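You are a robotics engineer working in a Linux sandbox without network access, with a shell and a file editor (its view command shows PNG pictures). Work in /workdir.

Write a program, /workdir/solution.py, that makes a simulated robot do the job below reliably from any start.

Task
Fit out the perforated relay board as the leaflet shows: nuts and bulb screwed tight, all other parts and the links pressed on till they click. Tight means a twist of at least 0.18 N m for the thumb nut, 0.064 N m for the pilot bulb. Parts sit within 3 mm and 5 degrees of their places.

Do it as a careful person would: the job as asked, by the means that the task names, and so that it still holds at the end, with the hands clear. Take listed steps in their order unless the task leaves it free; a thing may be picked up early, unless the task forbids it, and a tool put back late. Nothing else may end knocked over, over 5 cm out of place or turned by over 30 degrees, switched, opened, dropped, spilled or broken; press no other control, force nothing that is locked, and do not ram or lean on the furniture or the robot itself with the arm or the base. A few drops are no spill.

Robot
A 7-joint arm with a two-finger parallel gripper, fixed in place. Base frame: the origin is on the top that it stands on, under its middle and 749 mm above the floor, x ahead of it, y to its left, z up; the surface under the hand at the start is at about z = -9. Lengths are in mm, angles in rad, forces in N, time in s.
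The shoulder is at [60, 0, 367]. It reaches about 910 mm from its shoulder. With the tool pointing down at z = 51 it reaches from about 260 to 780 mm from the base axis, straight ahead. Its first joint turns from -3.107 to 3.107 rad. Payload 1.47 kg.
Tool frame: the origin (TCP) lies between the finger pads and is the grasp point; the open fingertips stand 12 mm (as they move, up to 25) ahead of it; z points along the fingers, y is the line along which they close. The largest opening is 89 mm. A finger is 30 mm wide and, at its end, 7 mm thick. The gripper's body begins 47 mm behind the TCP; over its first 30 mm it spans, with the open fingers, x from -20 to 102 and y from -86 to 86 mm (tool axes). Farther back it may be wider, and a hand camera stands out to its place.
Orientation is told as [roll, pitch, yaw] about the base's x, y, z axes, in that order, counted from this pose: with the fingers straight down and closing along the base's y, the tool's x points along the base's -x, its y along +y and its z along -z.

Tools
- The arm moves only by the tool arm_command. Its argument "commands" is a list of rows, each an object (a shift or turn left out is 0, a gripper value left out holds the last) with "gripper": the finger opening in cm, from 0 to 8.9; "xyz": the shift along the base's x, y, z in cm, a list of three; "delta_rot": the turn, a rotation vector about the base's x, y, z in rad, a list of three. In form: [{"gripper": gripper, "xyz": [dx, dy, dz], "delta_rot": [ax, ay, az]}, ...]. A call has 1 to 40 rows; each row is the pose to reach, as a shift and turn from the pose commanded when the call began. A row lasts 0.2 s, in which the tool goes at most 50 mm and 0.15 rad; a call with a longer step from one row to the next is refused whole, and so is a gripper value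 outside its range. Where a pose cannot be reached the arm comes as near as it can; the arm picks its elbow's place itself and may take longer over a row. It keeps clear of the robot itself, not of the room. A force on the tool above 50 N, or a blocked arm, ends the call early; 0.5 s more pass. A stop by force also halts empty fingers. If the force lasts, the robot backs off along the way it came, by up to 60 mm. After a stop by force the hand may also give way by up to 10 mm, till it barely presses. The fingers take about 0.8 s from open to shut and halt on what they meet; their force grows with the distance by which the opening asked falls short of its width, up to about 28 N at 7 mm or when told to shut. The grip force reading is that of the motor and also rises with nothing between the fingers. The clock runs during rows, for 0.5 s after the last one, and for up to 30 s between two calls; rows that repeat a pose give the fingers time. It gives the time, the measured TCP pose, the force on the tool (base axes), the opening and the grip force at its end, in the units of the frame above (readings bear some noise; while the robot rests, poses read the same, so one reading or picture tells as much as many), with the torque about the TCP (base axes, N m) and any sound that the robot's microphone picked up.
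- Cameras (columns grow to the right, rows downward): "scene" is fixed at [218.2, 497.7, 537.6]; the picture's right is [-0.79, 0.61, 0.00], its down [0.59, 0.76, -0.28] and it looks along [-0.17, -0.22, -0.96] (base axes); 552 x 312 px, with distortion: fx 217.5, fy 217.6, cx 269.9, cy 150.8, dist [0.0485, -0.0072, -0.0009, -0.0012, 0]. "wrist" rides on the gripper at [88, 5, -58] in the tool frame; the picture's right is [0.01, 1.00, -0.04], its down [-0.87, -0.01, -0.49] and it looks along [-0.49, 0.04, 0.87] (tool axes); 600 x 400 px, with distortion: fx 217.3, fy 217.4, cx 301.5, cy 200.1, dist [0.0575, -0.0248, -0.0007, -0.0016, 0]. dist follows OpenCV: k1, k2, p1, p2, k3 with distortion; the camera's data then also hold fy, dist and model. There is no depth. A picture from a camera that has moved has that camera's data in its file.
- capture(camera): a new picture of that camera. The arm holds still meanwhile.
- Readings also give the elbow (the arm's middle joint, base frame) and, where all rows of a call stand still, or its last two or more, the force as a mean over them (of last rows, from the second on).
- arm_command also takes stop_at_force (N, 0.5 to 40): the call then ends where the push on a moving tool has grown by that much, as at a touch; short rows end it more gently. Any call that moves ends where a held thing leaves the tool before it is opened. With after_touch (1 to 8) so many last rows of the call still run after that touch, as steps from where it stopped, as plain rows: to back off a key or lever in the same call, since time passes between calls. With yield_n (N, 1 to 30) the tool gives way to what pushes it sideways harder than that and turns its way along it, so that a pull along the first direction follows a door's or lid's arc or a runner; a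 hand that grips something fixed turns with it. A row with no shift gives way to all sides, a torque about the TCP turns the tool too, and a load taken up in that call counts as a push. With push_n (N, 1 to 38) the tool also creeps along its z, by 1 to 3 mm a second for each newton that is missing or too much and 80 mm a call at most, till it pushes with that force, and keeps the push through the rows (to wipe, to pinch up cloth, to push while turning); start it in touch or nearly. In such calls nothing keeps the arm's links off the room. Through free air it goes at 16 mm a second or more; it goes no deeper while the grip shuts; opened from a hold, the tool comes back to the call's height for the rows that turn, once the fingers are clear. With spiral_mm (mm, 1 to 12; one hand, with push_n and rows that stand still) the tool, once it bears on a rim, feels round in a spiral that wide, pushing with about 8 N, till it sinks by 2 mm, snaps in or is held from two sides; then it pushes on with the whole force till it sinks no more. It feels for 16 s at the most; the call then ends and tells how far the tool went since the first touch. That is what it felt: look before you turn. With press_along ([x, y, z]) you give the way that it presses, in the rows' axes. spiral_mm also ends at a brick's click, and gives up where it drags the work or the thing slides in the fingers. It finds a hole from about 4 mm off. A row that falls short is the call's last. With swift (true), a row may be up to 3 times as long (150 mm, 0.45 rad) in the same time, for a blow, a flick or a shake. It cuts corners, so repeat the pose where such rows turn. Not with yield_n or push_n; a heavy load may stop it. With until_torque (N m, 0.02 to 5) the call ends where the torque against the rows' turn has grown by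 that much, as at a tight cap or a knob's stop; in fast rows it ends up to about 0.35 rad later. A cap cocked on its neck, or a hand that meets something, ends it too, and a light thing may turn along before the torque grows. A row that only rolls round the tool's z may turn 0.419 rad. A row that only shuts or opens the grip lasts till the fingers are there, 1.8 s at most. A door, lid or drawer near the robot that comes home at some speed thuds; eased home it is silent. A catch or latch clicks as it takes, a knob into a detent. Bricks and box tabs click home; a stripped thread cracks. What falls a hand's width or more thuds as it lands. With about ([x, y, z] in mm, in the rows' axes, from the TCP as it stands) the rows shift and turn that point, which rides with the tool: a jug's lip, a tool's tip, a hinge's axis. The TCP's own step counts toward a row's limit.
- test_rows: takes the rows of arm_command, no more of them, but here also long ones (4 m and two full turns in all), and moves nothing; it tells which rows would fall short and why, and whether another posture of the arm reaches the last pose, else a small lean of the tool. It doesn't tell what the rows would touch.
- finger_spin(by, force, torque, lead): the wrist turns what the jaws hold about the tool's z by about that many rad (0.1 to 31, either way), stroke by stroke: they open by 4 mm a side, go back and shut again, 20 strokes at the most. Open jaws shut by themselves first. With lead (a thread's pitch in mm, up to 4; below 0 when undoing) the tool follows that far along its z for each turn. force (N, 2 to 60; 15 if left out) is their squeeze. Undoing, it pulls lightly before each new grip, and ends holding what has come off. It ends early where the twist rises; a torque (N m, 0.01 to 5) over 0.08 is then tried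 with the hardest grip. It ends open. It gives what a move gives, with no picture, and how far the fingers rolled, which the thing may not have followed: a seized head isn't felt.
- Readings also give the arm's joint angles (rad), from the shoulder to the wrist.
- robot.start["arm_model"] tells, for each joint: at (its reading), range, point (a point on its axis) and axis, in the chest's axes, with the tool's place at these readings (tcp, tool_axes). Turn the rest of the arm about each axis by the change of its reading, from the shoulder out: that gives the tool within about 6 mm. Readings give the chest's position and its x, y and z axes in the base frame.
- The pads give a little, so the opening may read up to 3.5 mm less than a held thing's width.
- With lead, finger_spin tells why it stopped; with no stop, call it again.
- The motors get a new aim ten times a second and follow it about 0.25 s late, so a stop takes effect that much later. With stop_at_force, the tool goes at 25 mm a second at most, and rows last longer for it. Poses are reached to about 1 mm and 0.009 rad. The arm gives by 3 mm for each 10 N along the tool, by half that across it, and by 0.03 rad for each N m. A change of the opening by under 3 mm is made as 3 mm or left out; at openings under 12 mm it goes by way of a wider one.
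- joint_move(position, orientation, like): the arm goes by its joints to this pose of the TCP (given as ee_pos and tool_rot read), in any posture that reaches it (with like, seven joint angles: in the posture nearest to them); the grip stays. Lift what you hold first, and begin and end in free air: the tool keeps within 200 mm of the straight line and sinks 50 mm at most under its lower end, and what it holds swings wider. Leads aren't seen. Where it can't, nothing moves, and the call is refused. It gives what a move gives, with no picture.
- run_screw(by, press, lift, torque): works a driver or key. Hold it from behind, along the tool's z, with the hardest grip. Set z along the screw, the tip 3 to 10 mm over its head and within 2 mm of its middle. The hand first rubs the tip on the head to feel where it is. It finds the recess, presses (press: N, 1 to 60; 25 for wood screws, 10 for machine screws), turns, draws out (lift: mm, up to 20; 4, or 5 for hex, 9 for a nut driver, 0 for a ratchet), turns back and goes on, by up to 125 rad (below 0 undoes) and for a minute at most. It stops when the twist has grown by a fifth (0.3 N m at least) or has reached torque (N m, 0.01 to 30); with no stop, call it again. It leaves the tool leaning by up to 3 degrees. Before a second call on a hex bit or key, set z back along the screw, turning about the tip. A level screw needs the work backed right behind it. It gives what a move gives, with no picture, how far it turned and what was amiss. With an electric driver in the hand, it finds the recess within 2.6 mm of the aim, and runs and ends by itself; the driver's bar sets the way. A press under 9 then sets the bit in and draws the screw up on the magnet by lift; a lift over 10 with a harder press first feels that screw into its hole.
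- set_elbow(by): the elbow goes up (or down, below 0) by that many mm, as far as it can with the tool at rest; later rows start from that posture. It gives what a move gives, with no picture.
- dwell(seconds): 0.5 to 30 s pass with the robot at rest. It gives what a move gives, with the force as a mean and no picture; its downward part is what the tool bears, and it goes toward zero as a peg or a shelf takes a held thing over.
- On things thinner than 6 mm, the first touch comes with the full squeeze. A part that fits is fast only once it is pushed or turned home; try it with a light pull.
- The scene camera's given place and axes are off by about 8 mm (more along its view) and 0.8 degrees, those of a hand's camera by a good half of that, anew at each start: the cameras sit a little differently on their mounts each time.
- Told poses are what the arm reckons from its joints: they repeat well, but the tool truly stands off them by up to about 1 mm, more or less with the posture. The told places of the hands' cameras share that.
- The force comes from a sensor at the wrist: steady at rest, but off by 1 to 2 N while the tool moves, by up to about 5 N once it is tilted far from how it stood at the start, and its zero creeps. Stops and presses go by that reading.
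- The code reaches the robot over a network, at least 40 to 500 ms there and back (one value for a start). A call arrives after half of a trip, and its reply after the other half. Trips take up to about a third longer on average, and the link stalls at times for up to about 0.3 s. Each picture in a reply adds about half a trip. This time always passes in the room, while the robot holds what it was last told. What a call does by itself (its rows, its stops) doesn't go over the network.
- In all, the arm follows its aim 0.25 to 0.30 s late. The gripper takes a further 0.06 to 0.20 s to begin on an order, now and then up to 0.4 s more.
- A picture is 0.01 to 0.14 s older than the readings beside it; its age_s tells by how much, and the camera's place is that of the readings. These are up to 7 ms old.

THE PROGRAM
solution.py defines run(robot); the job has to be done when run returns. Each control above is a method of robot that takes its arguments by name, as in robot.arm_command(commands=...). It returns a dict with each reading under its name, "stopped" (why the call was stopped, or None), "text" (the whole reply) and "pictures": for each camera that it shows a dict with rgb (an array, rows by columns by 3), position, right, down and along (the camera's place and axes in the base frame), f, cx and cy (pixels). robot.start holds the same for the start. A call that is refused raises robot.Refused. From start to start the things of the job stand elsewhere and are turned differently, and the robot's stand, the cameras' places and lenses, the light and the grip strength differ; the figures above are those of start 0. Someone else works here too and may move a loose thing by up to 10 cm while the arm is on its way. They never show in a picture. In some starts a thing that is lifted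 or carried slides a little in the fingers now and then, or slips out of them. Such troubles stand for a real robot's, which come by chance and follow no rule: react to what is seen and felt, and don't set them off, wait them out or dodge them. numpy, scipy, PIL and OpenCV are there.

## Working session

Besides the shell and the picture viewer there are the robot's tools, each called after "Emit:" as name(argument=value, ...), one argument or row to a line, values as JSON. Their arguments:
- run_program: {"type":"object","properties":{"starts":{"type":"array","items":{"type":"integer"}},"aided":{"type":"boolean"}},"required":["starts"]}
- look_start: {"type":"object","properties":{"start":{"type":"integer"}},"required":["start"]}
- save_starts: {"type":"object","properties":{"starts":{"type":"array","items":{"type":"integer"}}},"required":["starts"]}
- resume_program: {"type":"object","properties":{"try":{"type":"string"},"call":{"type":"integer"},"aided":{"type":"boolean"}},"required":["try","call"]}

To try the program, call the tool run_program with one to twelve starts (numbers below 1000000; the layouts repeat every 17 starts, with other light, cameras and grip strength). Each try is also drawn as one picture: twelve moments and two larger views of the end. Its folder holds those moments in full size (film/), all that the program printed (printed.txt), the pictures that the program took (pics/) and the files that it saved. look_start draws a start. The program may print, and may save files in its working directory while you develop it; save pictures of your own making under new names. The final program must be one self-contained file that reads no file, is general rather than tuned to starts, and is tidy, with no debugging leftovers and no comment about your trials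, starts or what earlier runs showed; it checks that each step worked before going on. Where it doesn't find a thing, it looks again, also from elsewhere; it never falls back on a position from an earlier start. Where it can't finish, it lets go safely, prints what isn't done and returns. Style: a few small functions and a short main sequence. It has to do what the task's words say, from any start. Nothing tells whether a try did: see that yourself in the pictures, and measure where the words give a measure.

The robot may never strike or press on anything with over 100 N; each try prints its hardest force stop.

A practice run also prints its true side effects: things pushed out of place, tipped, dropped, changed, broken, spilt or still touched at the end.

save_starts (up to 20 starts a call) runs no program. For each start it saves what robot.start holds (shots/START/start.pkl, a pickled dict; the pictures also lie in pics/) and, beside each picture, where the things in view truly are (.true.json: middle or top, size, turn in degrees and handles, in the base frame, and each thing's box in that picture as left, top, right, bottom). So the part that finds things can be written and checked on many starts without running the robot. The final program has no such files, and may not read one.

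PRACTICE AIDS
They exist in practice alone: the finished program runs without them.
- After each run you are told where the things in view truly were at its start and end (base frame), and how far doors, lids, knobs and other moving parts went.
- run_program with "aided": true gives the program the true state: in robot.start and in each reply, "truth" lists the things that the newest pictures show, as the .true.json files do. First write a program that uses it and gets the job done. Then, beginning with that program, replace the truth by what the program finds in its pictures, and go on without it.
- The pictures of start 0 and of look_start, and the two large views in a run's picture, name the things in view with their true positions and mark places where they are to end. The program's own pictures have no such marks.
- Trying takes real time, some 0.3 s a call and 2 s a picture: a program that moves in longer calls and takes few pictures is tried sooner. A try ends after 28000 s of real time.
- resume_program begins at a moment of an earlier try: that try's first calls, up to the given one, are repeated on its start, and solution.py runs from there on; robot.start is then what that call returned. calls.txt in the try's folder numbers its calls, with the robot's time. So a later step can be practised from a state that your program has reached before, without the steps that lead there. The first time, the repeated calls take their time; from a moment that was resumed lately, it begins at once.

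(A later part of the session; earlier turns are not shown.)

```bash
cd /workdir && ls -la . src dev tmp | head -100
```

```text
.:
total 80
drwxr-xr-x 10 agent agent  4096 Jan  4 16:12 .
drwxr-xr-x 22 root  root   4096 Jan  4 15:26 ..
drwxr-xr-x  2 agent agent  4096 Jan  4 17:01 __pycache__
drwxr-xr-x  2 agent agent  4096 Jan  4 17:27 dev
drwxr-xr-x  2 agent agent  4096 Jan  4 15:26 pics
drwxr-xr-x 42 agent agent  4096 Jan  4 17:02 runs
drwxr-xr-x 19 agent agent  4096 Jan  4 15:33 shots
-rw-r--r--  1 agent agent 28691 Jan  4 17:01 solution.py
drwxr-xr-x  2 agent agent  4096 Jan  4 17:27 src
drwxr-xr-x  3 agent agent  4096 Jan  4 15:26 start0
drwxr-xr-x  2 agent agent  4096 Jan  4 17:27 tmp

dev:
total 60
drwxr-xr-x  2 agent agent 4096 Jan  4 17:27 .
drwxr-xr-x 10 agent agent 4096 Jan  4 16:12 ..
-rw-r--r--  1 agent agent 1503 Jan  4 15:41 cam.py
-rw-r--r--  1 agent agent  218 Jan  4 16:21 embed.py
-rw-r--r--  1 agent agent 2185 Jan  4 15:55 hook.py
-rwxr-xr-x  1 agent agent  469 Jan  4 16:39 lg.sh
-rw-r--r--  1 agent agent 1421 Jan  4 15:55 mock.py
-rw-r--r--  1 agent agent 2137 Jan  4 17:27 off.py
-rw-r--r--  1 agent agent 6597 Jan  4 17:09 tune.py
-rw-r--r--  1 agent agent 2761 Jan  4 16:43 x_common.py
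-rw-r--r--  1 agent agent 2192 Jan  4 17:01 x_survey.py
-rw-r--r--  1 agent agent 1815 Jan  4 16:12 x_try.py
-rw-r--r--  1 agent agent 1730 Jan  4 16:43 x_try2.py
-rw-r--r--  1 agent agent 2436 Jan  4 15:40 xlib.py

src:
total 52
drwxr-xr-x  2 agent agent 4096 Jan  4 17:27 .
drwxr-xr-x 10 agent agent 4096 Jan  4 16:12 ..
-rw-r--r--  1 agent agent 1805 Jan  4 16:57 10_base.py
-rw-r--r--  1 agent agent 5877 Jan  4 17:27 15_parts.py
-rw-r--r--  1 agent agent 2052 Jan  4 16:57 20_view.py
-rw-r--r--  1 agent agent 5080 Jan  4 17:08 30_fit.py
-rw-r--r--  1 agent agent 2070 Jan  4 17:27 35_light.py
-rw-r--r--  1 agent agent 4651 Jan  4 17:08 40_board.py
-rw-r--r--  1 agent agent 6350 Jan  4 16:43 50_arm.py

tmp:
total 7216
drwxr-xr-x  2 agent agent    4096 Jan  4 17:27 .
drwxr-xr-x 10 agent agent    4096 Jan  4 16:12 ..
-rw-r--r--  1 agent agent  863942 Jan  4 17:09 a.png
-rw-r--r--  1 agent agent 2484827 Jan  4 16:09 b.png
-rw-r--r--  1 agent agent 1476043 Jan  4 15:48 c.png
-rw-r--r--  1 agent agent     470 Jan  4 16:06 cal_010_start10.pkl
-rw-r--r--  1 agent agent     470 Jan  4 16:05 cal_010_start12.pkl
-rw-r--r--  1 agent agent     470 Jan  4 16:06 cal_010_start15.pkl
-rw-r--r--  1 agent agent     470 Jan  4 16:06 cal_010_start3.pkl
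-rw-r--r--  1 agent agent   63200 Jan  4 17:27 colours.pkl
-rw-r--r--  1 agent agent    5103 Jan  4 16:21 emb.py
-rw-r--r--  1 agent agent     668 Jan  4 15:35 mont.py
-rw-r--r--  1 agent agent     937 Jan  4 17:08 recal.py
-rw-r--r--  1 agent agent    1054 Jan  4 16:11 rect.py
-rw-r--r--  1 agent agent    1286 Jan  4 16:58 t1.py
-rw-r--r--  1 agent agent     649 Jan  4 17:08 t2.py
-rw-r--r--  1 agent agent     746 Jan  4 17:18 t3.py
-rw-r--r--  1 agent agent    1945 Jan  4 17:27 t4.py
-rw-r--r--  1 agent agent     934 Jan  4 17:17 tune1.txt
-rw-r--r--  1 agent agent  215349 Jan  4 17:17 tune_block.png
-rw-r--r--  1 agent agent  281844 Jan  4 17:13 tune_breaker.png
-rw-r--r--  1 agent agent  205886 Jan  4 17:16 tune_bulb.png
-rw-r--r--  1 agent agent  215001 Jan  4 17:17 tune_carrier.png
-rw-r--r--  1 agent agent  212175 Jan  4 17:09 tune_cover.png
-rw-r--r--  1 agent agent  281787 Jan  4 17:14 tune_fuse.png
-rw-r--r--  1 agent agent  169534 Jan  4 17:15 tune_holder.png
-rw-r--r--  1 agent agent  209550 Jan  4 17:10 tune_nut.png
-rw-r--r--  1 agent agent  324694 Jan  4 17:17 tune_relay.png
-rw-r--r--  1 agent agent  291706 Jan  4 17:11 tune_switch.png
```

```bash
cd /workdir && cat src/10_base.py src/15_parts.py src/20_view.py
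```

```text
"""Fits out the relay practice board as its leaflet shows, using the hand camera, touch and sound.

Lengths are in mm, angles in rad, forces in N; poses are 4x4 matrices in the robot's base frame.
"""
from dataclasses import dataclass, field
from functools import cached_property
from itertools import product

import cv2
import numpy as np
from scipy import ndimage
from scipy.optimize import least_squares
from scipy.spatial import ConvexHull
from scipy.spatial.transform import Rotation

PI = np.pi


class Trouble(Exception):
    """A step did not work."""


# ---------------------------------------------------------------- geometry

def shift(x=0.0, y=0.0, z=0.0):
    pose = np.eye(4)
    pose[:3, 3] = x, y, z
    return pose


def turn(x=0.0, y=0.0, z=0.0):
    pose = np.eye(4)
    pose[:3, :3] = cv2.Rodrigues(np.array([x, y, z], float))[0]
    return pose


def nudge(step):
    """The pose made of a shift and a rotation vector."""
    return shift(*step[:3]) @ turn(*step[3:6])


def inv(pose):
    return np.linalg.inv(pose)


def apply(pose, points):
    return np.asarray(points, float) @ pose[:3, :3].T + pose[:3, 3]


def rotvec(pose):
    return Rotation.from_matrix(pose[:3, :3]).as_rotvec()


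def steps(pose):
    """The shift and the rotation vector of a pose."""
    return np.r_[pose[:3, 3], rotvec(pose)]


def norm(vectors):
    return np.linalg.norm(vectors, axis=-1)


def unit(vectors):
    return vectors / np.maximum(norm(vectors), 1e-9)[..., None]


def wrap(angle):
    return (angle + PI) % (2 * PI) - PI


def heading(pose):
    """The direction of a pose's x axis, seen from above."""
    return np.arctan2(pose[1, 0], pose[0, 0])


def grid(*axes):
    return np.stack(np.meshgrid(*axes, indexing="ij"), -1).astype(float)


DOWN = turn(x=PI)
TOOL_ZERO = turn(y=PI)



# ---------------------------------------------------------------- the parts, at their nominal size

COLOURS = {  # red, green and blue against the board's grey
    "grey": (.85, .87, .88), "steel": (.8, .85, .9), "slate": (.68, .7, .72), "black": (.25, .25, .26),
    "cream": (1.2, 1.17, 1.05), "white": (1.2, 1.2, 1.18), "sky": (.42, .7, 1.05), "blue": (.22, .38, .9),
    "green": (.22, .65, .33), "lime": (.8, 1.15, .4), "yellow": (1.15, .95, .2), "orange": (1.3, .6, .15),
    "red": (1.05, .22, .22), "brown": (.52, .24, .2), "brass": (.7, .5, .15), "copper": (.8, .55, .4)}
SIDES = (-1, 1)


class Solid:
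    """A convex body of one colour."""

    def __init__(self, colour, corners):
        self.colour, self.corners = colour, np.reshape(corners, (-1, 3)).astype(float)
        self.planes = np.unique(ConvexHull(self.corners).equations.round(4), axis=0)

    def hit(self, origins, rays):
        """How far each ray goes to the solid (inf if it misses), and the normal there."""
        slopes = rays @ self.planes[:, :3].T + 1e-9
        lengths = -(origins @ self.planes[:, :3].T + self.planes[:, 3]) / slopes
        entries = np.where(slopes < 0, lengths, 0)
        entry, leave = entries.max(-1), np.where(slopes > 0, lengths, np.inf).min(-1)
        return np.where(entry < leave, entry, np.inf), self.planes[entries.argmax(-1), :3]


def box(colour, *spans, bevel=0):
    """A box from its three spans; a single number is half of a centred span."""
    corners = np.array(list(product(*(span if np.ndim(span) else (-span, span) for span in spans))))
    return Solid(colour, corners - bevel * np.sign(corners - corners.mean(0)) * (1 - np.eye(3))[:, None])


def spun(colour, outline, x=0, y=0):
    """A body of revolution from pairs of radius and height."""
    return Solid(colour, [(x + r * np.cos(a), y + r * np.sin(a), z) for r, z in outline for a in np.arange(20) * PI / 10])


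def peg(colour, radius, low, high, x=0, y=0):
    return spun(colour, [(radius, low), (radius, high)], x, y)


def relay(colour):
    return [box(colour, 22.6, (-11.5, 31), (57, 80)), box(colour, 22.6, (0, 31), (11, 57)), box("black", 22.6, 29.5, (0, 11)),
            box(colour, 22.6, (-30.8, -17), (11, 41.5)), box("black", 22.5, (-17, 0), (11, 57)),
            box("grey", 22.6, (1.5, 22.5), (77, 80.8)), box("grey", 22.6, (22.4, 31), (77, 82.7)),
            peg("blue", 5, 80, 85, -13.2, 11.7), peg("red", 2.8, 80, 82.5, .5, 11), peg("green", 3.3, 80, 84, 13, 8),
            box("black", (6, 19.7), (14.6, 22.4), (80, 81.1)),
            *(peg(ring, radius, z, z + rise, x, y) for ring, radius, rise in (("orange", 3.6, .8), ("black", 1.4, .9))
              for xs, y, z in (((-15.7, -5.2, 5.2, 15.7), -5.3, 80), ((-16, 0, 16), -24.4, 41.5)) for x in xs),
            *(box("copper", (x - 1, x + 1), (31, 46), (64.3, 66.3)) for x in (-12, 1.3, 14.5))]


def block(colour, label):
    body = [(x, side * y, z) for x in (-7.5, 7.5) for side in SIDES for y, z in ((24, 7), (24, 30), (17.2, 44))]
    return [Solid(colour, body), box(colour, 7.5, (18.5, 24), (0, 7)), box(colour, 7.5, (-24, -18.5), (0, 7)),
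            box(label, 7, 4.1, (43, 44.2)), *(peg("steel", 3.8, 43, 44.5, 0, y) for y in (-10.5, 10.5))]


def cover(colour):
    return [spun(colour, [(8.1, 0), (8.1, 10), (7.1, 11)])]


def link(colour, half):
    bend = [shift(z=34.8 - half) @ turn(y=-a) for a in np.linspace(0, PI, 7)]
    ring = [(half + 2.1 * np.cos(a), 2.1 * np.sin(a), 0) for a in np.arange(8) * PI / 4]
    rings = [apply(pose, ring) for pose in [shift(z=10), *bend, shift(z=10) @ turn(y=PI)]]
    return [*(Solid(colour, pair) for pair in zip(rings, rings[1:])), *(peg("copper", 1.3, 0, 10, x) for x in (-half, half))]


RAIL = [box("steel", 150, 13.5, (0, 1)),
        *(box("steel", 150, (side * 12.5, side * y), (z, 7.5)) for side in SIDES for y, z in ((13.5, 0), (17.5, 6.5))),
        *(peg("black", 2.7, 1, 13.5, x) for x in (-84, -14)), *(peg("orange", 2.7, 1, 13.5, x) for x in (40, 70, 100))]
NUT = [peg("black", 12.6, 8, 17.7), peg("brass", 6.7, 0, 8)]
FUSE_BASE = [box("cream", 12.7, 27.8, (0, 10.6), bevel=.8), box("brass", 7.3, 7.2, (10, 12)),
             *(box("cream", 12.5, (side * 7.2, side * 20.7), (9, 20.8)) for side in SIDES),
             *(box("cream", (side * 7.3, side * 12.5), 8, (9, 20.8)) for side in SIDES),
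             *(peg("steel", 2.8, 10, 12, 0, y) for y in (-23.7, 23.7))]
BREAKER = [box("black", 16.5, 33, (0, 26.2), bevel=2), box("red", 6.7, (-13.4, -2.7), (26, 34.6)),
           box("white", 13.1, (3.5, 11.6), (26, 26.6)), *(peg("steel", 3, 26, 27, x, y) for x in (-8, 8) for y in (-25, 25))]
SWITCH = [box("cream", 17.4, 26, (0, 16.7), bevel=2.5), box("lime", 6.9, (-8.7, 19.1), (16, 21.4)),
          peg("steel", 2.4, 16, 18, 0, -17.7)]
LAMPHOLDER = [box("cream", 23, 23, (0, 11.3), bevel=3.3), spun("cream", [(20, 11), (12, 18)]), peg("cream", 12.5, 17, 31.3),
              peg("black", 7.4, 31, 31.4), *(peg("steel", 2.6, 10, 11.8, x, y) for x in (-17, 17) for y in (-17, 17))]
BULB = [spun("orange", [(6.2, 19.8), (11.3, 29), (13.8, 37), (14.1, 44), (13.2, 51), (9.9, 56.5), (4, 60)]),
        peg("steel", 6.2, 0, 20)]
CARRIER = [box("brown", 9.8, 17.9, (9, 24.7), bevel=.8), box("white", 4.2, 8.3, (24, 24.9)), peg("brass", 5, 0, 9)]


def fingertip(gap):
    """How far the fingertips stand ahead of the TCP."""
    return np.sqrt(55 ** 2 - (gap / 2 - 9) ** 2) - 29.9


def hand(gap):
    """The spans of the boxes that make up the hand's half on the tool's +y side."""
    side, tip = gap / 2, fingertip(gap)
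    return np.array([[(-15, 15), (side, side + 8), (-60, tip)], [(-19, 19), (side, side + 17), (-60, tip - 36)],
                     [(-19, 19), (side, side + 34), (-60, tip - 48)], [(-20, 20), (-1, side + 50), (-90, -47)],
                     [(0, 104), (-1, 40), (-110, -47)], [(-48, 48), (-1, 55), (-280, -77)]])

# ---------------------------------------------------------------- pictures

class View:
    """A picture of the hand camera with its lens and pose."""

    def __init__(self, picture, tool, gap, mount):
        self.told = shift(*picture["position"])
        axes = np.array([picture["right"], picture["down"], picture["along"]]).T
        self.told[:3, :3] = Rotation.from_matrix(axes).as_matrix()
        self.pose = self.told @ mount
        self.tool, self.gap = tool, gap
        self.focal = np.array([picture["f"], picture.get("fy", picture["f"])])
        self.centre = np.array([picture["cx"], picture["cy"]])
        self.dist = np.array(picture.get("dist", np.zeros(5)), float)
        self.rgb = np.asarray(picture["rgb"], np.float32)

    @cached_property
    def rays(self):
        """For each pixel, its point at a depth of 1 in the camera's frame."""
        pixels = grid(*map(range, self.rgb.shape[:2]))[..., ::-1]
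        flat = cv2.undistortPoints(((pixels - self.centre) / self.focal).reshape(-1, 1, 2), np.eye(3), self.dist)
        return np.insert(flat.reshape(pixels.shape), 2, 1, 2).astype(np.float32)

    def project(self, points, pose=None):
        """The pixels of points; those outside the lens's field land far off the picture."""
        local = apply(inv(self.pose if pose is None else pose), points)
        x, y = np.moveaxis(local[..., :2] / np.maximum(local[..., 2:], 1.0), -1, 0)
        k1, k2, p1, p2, k3 = self.dist
        r = np.minimum(x * x + y * y, 1.1 * np.sum((self.centre / self.focal) ** 2))
        gain = 1 + r * (k1 + r * (k2 + r * k3)) + np.clip(2 * (p1 * y + p2 * x), -0.1, 0.1)
        return np.stack([x * gain + p2 * r, y * gain + p1 * r], -1) * self.focal + self.centre

    def sample(self, image, points):
        """What an image of this view holds at a 2-D array of points; nan off the picture."""
        pixels = np.clip(self.project(points), -9, 9999).astype(np.float32)
        return cv2.remap(image, pixels[..., 0], pixels[..., 1], cv2.INTER_LINEAR, borderValue=(np.nan,) * 4)
```

```bash
cd /workdir && cat src/30_fit.py src/35_light.py src/40_board.py src/50_arm.py
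```

```text
# ---------------------------------------------------------------- matching shapes to pictures

def frame_of(view, solids, pose, margin):
    """The corners of the picture's part that holds the solids."""
    pixels = view.project(apply(pose, np.vstack([solid.corners for solid in solids])))
    return np.clip([pixels.min(0) - margin, pixels.max(0) + margin + 1], 0, view.rgb.shape[1::-1]).astype(int)


def draw(view, solids, pose, frame, fine):
    """The depth, colour number and normal of the solids in a frame of the view, at fine samples a pixel."""
    (left, top), (right, bottom) = frame
    camera = inv(pose) @ view.pose
    rays = cv2.resize(view.rays[top:bottom, left:right], None, fx=fine, fy=fine) @ camera[:3, :3].T
    depth, colours, normals = np.full(rays.shape[:2], np.inf), np.full(rays.shape[:2], -1), np.zeros(rays.shape)
    for solid in solids:
        (x0, y0), (x1, y1) = (np.clip(frame_of(view, [solid], pose, 3), *frame) - frame[0]) * fine
        window = np.s_[y0:y1, x0:x1]
        length, normal = solid.hit(camera[:3, 3], rays[window])
        nearer = length < depth[window]
        depth[window][nearer], normals[window][nearer] = length[nearer], normal[nearer]
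        colours[window][nearer] = list(COLOURS).index(solid.colour)
    return depth, colours, normals


def smooth(image, sigma):
    return cv2.GaussianBlur(np.asarray(image, np.float32), (0, 0), sigma).reshape(image.shape)


def spread(image, known, sigma):
    """The image made up from its known pixels alone, near ones first."""
    both = np.dstack([image * known[..., None], known])
    both = smooth(both, sigma) + 0.01 * smooth(both, 3 * sigma) + 1e-5 * both.mean((0, 1)) + 1e-20
    return both[..., :-1] / both[..., -1:]


def compare(view, solids, pose, usable, blur):
    """Normal equations for the nudge of the pose that makes the drawn solids match the picture."""
    frame = frame_of(view, solids, pose, 6 + 3 * blur)
    window, size = np.s_[frame[0, 1]:frame[1, 1], frame[0, 0]:frame[1, 0]], frame[1] - frame[0]
    if size.min() < 8:
        return np.zeros((7, 7))
    fine = int(np.clip(250 / np.sqrt(size.prod()), 1, 4))
    depth, colours, normals = draw(view, solids, pose, frame, fine)
    layers = [np.isfinite(depth), np.nan_to_num(depth, posinf=0)]
    for colour in np.unique(colours)[1:]:
        layers += [colours == colour, 0.5 * normals * (colours == colour)[..., None]]
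    layers = np.dstack(layers).astype(np.float32).reshape(size[1], fine, size[0], fine, -1).mean((1, 3))
    inside, usable = layers[..., 0] > 0, usable[window]
    if (inside & usable).sum() < 8:
        return np.zeros((7, 7))
    away = ndimage.distance_transform_edt(~inside)
    depth = spread(layers[..., 1:2] / (layers[..., :1] + 1e-9), inside, 3)
    ground = spread(view.rgb[window], (away > 1.5 + blur) & usable, 2 + blur)
    layers = smooth(layers, np.hypot(blur, 0.7))
    used = (away < 2 + 2 * blur) & (smooth(usable, blur) > 0.9)
    model, real = ground * (1 - layers[..., :1]), smooth(view.rgb[window], blur)
    basis = layers[used][:, 2:].astype(float)
    solve = np.linalg.solve(basis.T @ basis + 0.01 * np.eye(basis.shape[1]), basis.T)
    model += layers[..., 2:] @ (solve @ (real - model)[used])
    points = apply(inv(pose) @ view.pose, (view.rays[window] * depth)[used])
    pixels = [view.project(apply(pose @ nudge(step), points)) for step in 1e-3 * np.eye(7, 6)]
    slopes = np.stack(np.gradient(model, axis=(1, 0)), -1)[used]
    terms = np.dstack([slopes @ (1e3 * (np.dstack(pixels[:6]) - pixels[6][..., None])), (real - model)[used]])
    terms -= np.tensordot(basis, np.tensordot(solve, terms, 1), 1)
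    shadow = unit(ground[used])[..., None]
    terms -= 0.6 * shadow * (shadow * terms).sum(1, keepdims=True)
    error = norm(terms[..., 6])
    terms = (terms / np.hypot(error, 2 * np.median(error) + 1)[:, None, None]).reshape(-1, 7)
    compare.dbg = real, model, used
    return terms.T @ terms / (2 + 6 * blur ** 2)


def match(views, solids, pose, doubt, blurs=(2, 2, 1.5, 1, 1, .7, .7, .7)):
    """The pose refined on pairs of a view and its usable pixels; doubt limits each of its six ways to move."""
    total, stiffness = np.zeros(6), 1 / np.square(doubt)
    for blur in blurs:
        sums = sum(compare(view, solids, pose @ nudge(total), usable, blur) for view, usable in views)
        total -= np.linalg.solve(sums[:6, :6] + np.diag(stiffness), sums[:6, 6] + stiffness * total)
    match.sd = np.sqrt(np.diag(np.linalg.inv(sums[:6, :6] + np.diag(stiffness))))
    return pose @ nudge(total)


def depth_of(view, things):
    """The depth at each pixel of the nearest of these pairs of solids and pose."""
    frame = np.array([(0, 0), view.rgb.shape[1::-1]])
    return np.min([draw(view, solids, pose, frame, 1)[0] for solids, pose in things], 0)


def fingers_in(view):
    """The fingers as pairs of solids and pose, a little enlarged."""
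    half = [box("black", *spans) for spans in hand(view.gap)[:3] + [(-1, 1.5), (-0.7, 2), (0, 1.5)]]
    return [(half, view.tool), (half, view.tool @ np.diag([1, -1, 1, 1]))]


# ---------------------------------------------------------------- telling colours apart

TONE = np.float32([(1 / 3, 1 / 3, 1 / 3), (.707, 0, -.707), (-.408, .816, -.408)])


def tones(rgb):
    """Log brightness and two log colour contrasts."""
    return np.log(np.float32(rgb) + 6) @ TONE.T


def ground_in(view, board, size):
    """Which pixels look at the board's top, and which at the table around it."""
    camera = inv(board) @ view.pose
    rays = view.rays @ camera[:3, :3].T
    points = camera[:3, 3] - rays * camera[2, 3] / np.minimum(rays[..., 2:], -0.01)
    x, y = abs(points[..., 0]), points[..., 1]
    edge = np.maximum(x - 165 * size, abs(y) - 120 * size)
    return (edge < 0) & view.open, (edge > 15) & (x < 560) & (y < 190) & (y > -260) & view.open


def table_tone(views, board, size):
    """The table's tone against the board's."""
    differences = []
    for view in views:
        tone = tones(smooth(view.rgb, 2))
        on_board, on_table = ground_in(view, board, size)
        near = ndimage.distance_transform_edt(~on_board) < view.focal[0] / 2
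        differences.append(commonest(tone[on_table & near]) - commonest(tone[on_board]))
    return np.median(differences, 0)


def commonest(samples):
    """The densest cluster of tones."""
    samples = samples[::1 + len(samples) // 600]
    alike = norm((samples - samples[:, None]) / [0.4, 0.04, 0.03]) < 1
    return np.median(samples[alike[alike.sum(1).argmax()]], 0)


def level(view, board, size, table):
    """The picture's tones with the light taken out, and the tone expected of the ground at each pixel."""
    on_board, on_table = ground_in(view, board, size)
    expected = np.float32(np.where(on_board[..., None], 0, table))
    light = (tones(smooth(view.rgb, 2)) - expected)[2::4, 2::4]
    known = (on_board | on_table)[2::4, 2::4]
    known &= norm((light - commonest(light[known])) / [0.8, 0.08, 0.05]) < 1
    light = cv2.resize(spread(light, known, view.focal[0] / 30), view.rgb.shape[1::-1])
    return tones(smooth(view.rgb, 0.6)) - np.float32(light), expected

# ---------------------------------------------------------------- finding the board

PITCH, HOLES = 6.4, np.array([47, 33])


def spot_board(views):
    """The rough pose of the board's top: the grey rectangle with table all round it."""
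    points = grid(np.arange(-100, 800, 4), np.arange(-700, 700, 4), [5])[:, :, 0]
    near = abs(norm(points[..., :2]) - 370) < 170
    maps = []
    for view in views:
        logs = np.log(view.sample(cv2.GaussianBlur(view.rgb, (0, 0), 1.5), points) + 5)
        logs -= np.nanmedian(logs[near], 0)
        grey = np.clip((logs[..., 2] - logs[..., 0]) / 0.1 - 1, -1, 1)
        maps.append(np.where(logs.mean(2) > -0.6, grey, 0))
    greyness, best = sum(maps).astype(np.float32), (-np.inf,)
    for yaw in np.arange(-PI, 0, 0.03):
        x, y = abs(grid(*[np.arange(-248, 249, 4)] * 2) @ turn(z=yaw)[:2, :2]).transpose(2, 0, 1)
        edge = np.maximum(x - 172, y - 124)
        score = cv2.filter2D(greyness, -1, (edge < -6) - 2.0 * (abs(edge - 20) < 14), borderType=cv2.BORDER_CONSTANT)
        best = max(best, (score.max(), yaw, score.argmax()))
    pose = shift(*points.reshape(-1, 3)[best[2]]) @ turn(z=best[1])
    return pose if inv(pose)[1, 3] < 0 else pose @ turn(z=PI)


def dark_spots(view, plane):
    """The small dark spots that the view shows on a plane, in the plane's x and y."""
    points = grid(np.arange(-200, 200, .8), np.arange(-160, 160, .8), [0])[:, :, 0]
    grey = np.log(view.sample(view.rgb.mean(2), apply(plane, points)) + 10)
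    depth = np.nan_to_num(cv2.GaussianBlur(grey, (0, 0), 3.0) - cv2.GaussianBlur(grey, (0, 0), 1.5))
    i, j = np.nonzero(((depth == ndimage.maximum_filter(depth, 7)) & (depth > 0.015))[1:-1, 1:-1])
    middle = depth[i + 1, j + 1]
    offsets = [(a - b) / (2 * (a + b - 2 * middle) - 1e-9)
               for a, b in ((depth[i, j + 1], depth[i + 2, j + 1]), (depth[i + 1, j], depth[i + 1, j + 2]))]
    return points[i + 1, j + 1, :2] + 0.8 * np.transpose(offsets)


def find_holes(view, plane):
    """The pixels of the board's holes and their places on the board."""
    def pixels(spots):
        return view.project(apply(plane, np.insert(spots, 2, 0, -1)))

    spots = dark_spots(view, plane)
    z = spots @ [1, 1j]
    waves = np.outer(2 * PI / PITCH / np.arange(.8, 1.25, .005), np.exp(1j * np.arange(-.15, .15, .005))).ravel()
    phases = np.outer(waves, z[::4])
    wave = waves[np.argmax(abs(np.exp(1j * phases.real).sum(1)) + abs(np.exp(1j * phases.imag).sum(1)))]
    index = np.c_[(wave * z).real, (wave * z).imag]
    index = (index - np.angle(np.exp(1j * index).sum(0))) / (2 * PI) + 40
    for limit in (0.3, 0.2, 0.15, 0.12):
        good = (norm(index - index.round()) < limit) & (abs(index - 40).max(1) < 39)
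        if good.sum() < 400:
            raise Trouble("the board's holes are not in view")
        warp = cv2.findHomography(spots[good], index[good].round())[0]
        index = cv2.perspectiveTransform(spots[None], warp)[0]
    spots, index = spots[good], index[good].round().astype(int)
    nodes = pixels(cv2.perspectiveTransform(grid(range(81), range(81)), inv(warp)))
    votes = np.float32(-0.3) * (abs(nodes - view.centre) < view.centre - 12).all(2)
    votes[tuple(index.T)] = 1
    counts = cv2.matchTemplate(votes, np.ones(HOLES, np.float32), cv2.TM_CCORR)
    index = index - np.unravel_index(counts.argmax(), counts.shape) - (HOLES - 1) / 2
    inside = (abs(index) < HOLES / 2).all(1)
    return pixels(spots[inside]), np.insert(index[inside] * PITCH, 2, 0, 1)


def board_in_camera(view, plane):
    """The pose of a board of nominal size in the camera's frame."""
    pixels, places = find_holes(view, plane)
    fit = least_squares(lambda step: (view.project(apply(plane @ nudge(step), places)) - pixels).ravel(),
                        np.zeros(6), loss="soft_l1", f_scale=0.2)
    return inv(view.pose) @ plane @ nudge(fit.x)


def calibrate(views, plane, height):
    """The pose of the board's top, the size of all things and the error of the camera's mount."""
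    seen = [board_in_camera(view, plane) for view in views]

    def misfit(x):
        errors = [x[:6] / [5, 5, 5, .01, .01, .01], x[9:11] / 0.001, [(plane[2, 3] + x[8] - height) / 0.2]]
        for view, board in zip(views, seen):
            sized = shift(*board[:3, 3] * x[12]) @ board
            error = inv(plane @ nudge(x[6:12])) @ view.told @ nudge(x) @ sized
            errors += [error[:3, 3] / 0.3, rotvec(error) / 0.0015]
        return np.concatenate(errors)

    fit = least_squares(misfit, np.zeros(13), loss="soft_l1", f_scale=3, x_scale="jac")
    return plane @ nudge(fit.x[6:12]), 1 + fit.x[12], nudge(fit.x)


# ---------------------------------------------------------------- the arm

SHOULDER = np.array([60.0, 0.0])
OPEN = 88.0


def azimuth(point):
    return np.arctan2(*(point[:2] - SHOULDER)[::-1])


def outside(point, least, most=np.inf):
    """The point, moved into that range of distances from the arm's column."""
    offset = point[:2] - SHOULDER
    return np.r_[SHOULDER + unit(offset) * np.clip(norm(offset), least, most), point[2]]


def between(start, end, step=45.0, swing=0.14):
    """Poses along the straight way from start to end, one for each row."""
    way, spin = end[:3, 3] - start[:3, 3], rotvec(inv(start) @ end)
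    count = int(np.ceil(max(norm(way) / step, norm(spin) / swing, 1e-6)))
    return [shift(*way * k / count) @ start @ turn(*spin * k / count) for k in range(1, count + 1)]


class Arm:
    """Moves the tool to absolute poses and keeps the latest readings."""

    def __init__(self, robot):
        self.robot, self.model = robot, robot.start["arm_model"]
        self.chest = shift(*robot.start["chest position"])
        self.mount = np.eye(4)
        self.read(robot.start)

    def read(self, reply):
        self.reply = reply
        self.pose = shift(*reply["ee_pos"])
        self.pose[:3, :3] = Rotation.from_euler("xyz", reply["tool_rot"]).as_matrix() @ TOOL_ZERO[:3, :3]
        self.gap, self.force = reply["finger_gap"], np.array(reply["wrist_force"])
        self.joints = np.array(reply["joint angles"])
        self.aim, self.free_moves = self.pose, 0
        return reply

    def call(self, control, **arguments):
        reply = getattr(self.robot, control)(**arguments)
        return self.read(reply) if "ee_pos" in reply else reply

    def rows(self, poses, gap=None, **options):
        """Runs through the poses. The commanded pose that rows count from is averaged over the free moves."""
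        for first in range(0, len(poses), 40):
            batch, count = poses[first:first + 40], self.free_moves + 1
            commands = [{"xyz": ((pose - self.aim)[:3, 3] / 10).tolist(), "delta_rot": rotvec(pose @ inv(self.aim)).tolist(),
                         **({} if gap is None else {"gripper": float(np.clip(gap, 0, OPEN)) / 10})} for pose in batch]
            if self.call("arm_command", commands=commands, **options)["stopped"]:
                break
            miss = steps(inv(batch[-1]) @ self.pose)
            if norm(miss[:3]) < 1.8 and norm(miss[3:]) < 0.016:
                self.aim, self.free_moves = batch[-1] @ nudge(miss / min(count + 1, 4)), count
        return self.reply

    def move(self, pose, gap=None, step=45.0, rest=1, **options):
        return self.rows(between(self.pose, pose, step) + [pose] * rest, gap, **options)

    def forward(self, joints):
        """The tool's pose at these joint angles, and each joint's axis and a point on it."""
        pose, axes, points = self.chest, [], []
        for angle, axis, point in zip(joints - self.model["at"], np.array(self.model["axis"]), np.array(self.model["point"])):
            axes.append(pose[:3, :3] @ axis)
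            points.append(apply(pose, point))
            pose = pose @ shift(*point) @ turn(*axis * angle) @ shift(*-point)
        tool = shift(*self.model["tcp"])
        tool[:3, :3] = np.array(self.model["tool_axes"]).T
        return pose @ tool, np.array(axes), np.array(points)

    def posture(self, pose):
        """Joint angles that reach the pose with the elbow high and off the joints' ends, or None."""
        low, high = (np.array(self.model["range"]) + np.outer([.1, .1, .1, .03, .1, .1, .2], [1, -1])).T
        side = azimuth(apply(pose, [0, 0, -247]))
        joints = np.array([side, 0.3, 0, 2.2, 0, 0.6, wrap(side - heading(pose))])
        for _ in range(40):
            joints = np.clip(joints, low, high)
            tool, axes, points = self.forward(joints)
            error = np.r_[(pose - tool)[:3, 3] / 300, rotvec(pose @ inv(tool))]
            if norm(error) < 1e-3:
                return joints
            slopes = np.c_[np.cross(axes, tool[:3, 3] - points) / 300, axes].T
            step = np.linalg.pinv(slopes) @ error
            slopes[:, (joints <= low) & (step < 0) | (joints >= high) & (step > 0)] = 0
            step = slopes.T @ np.linalg.solve(slopes @ slopes.T + 1e-4 * np.eye(6), error)
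            joints = joints + step * min(1, 0.4 / norm(step))
        return None

    def straighten(self):
        """Brings the elbow back up, with the tool in place, if it has wandered to the side."""
        wanted = self.posture(self.pose)
        if wanted is not None and abs(wanted - self.joints)[:3].max() > 0.6:
            angles = Rotation.from_matrix((self.pose @ inv(TOOL_ZERO))[:3, :3]).as_euler("xyz")
            try:
                self.call("joint_move", position=self.pose[:3, 3].tolist(), orientation=angles.tolist(), like=wanted.tolist())
            except self.robot.Refused:
                self.call("set_elbow", by=150)

    def travel(self, pose, height, gap=None):
        """Goes up to the height, across without winding the wrist past its end, and down to the pose."""
        ends = [shift(z=max(height - end[2, 3], 0)) @ end for end in (self.pose, pose)]
        places = [outside(end[:3, 3], 240) for end in ends]
        spins = [wrap(heading(end) - azimuth(place)) for end, place in zip(ends, places)]
        wanted = self.posture(pose)
        if wanted is None:
            raise Trouble("out of reach")
        spins = [-joints[6] + wrap(spin + joints[6]) for spin, joints in zip(spins, (self.joints, wanted))]
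        leans = [rotvec(inv(turn(z=heading(end)) @ DOWN) @ end) for end in ends]
        stops = [self.pose, ends[0]]
        for t in np.linspace(0, 1, 2 + int(norm(places[1] - places[0]) / 130 + abs(spins[1] - spins[0]) / 0.8)):
            place, spin, lean = ((1 - t) * first + t * last for first, last in (places, spins, leans))
            stops.append(shift(*outside(place, 240)) @ turn(z=azimuth(place) + spin) @ DOWN @ turn(*lean))
        stops += [ends[1], pose]
        path = [row for a, b in zip(stops, stops[1:]) if not np.allclose(a, b, atol=1e-3) for row in between(a, b)]
        return self.rows(path + [pose] * 2, gap)

    def look(self):
        picture = self.call("capture", camera="wrist")["pictures"]["wrist"]
        return View(picture, self.pose, self.gap, self.mount)
```

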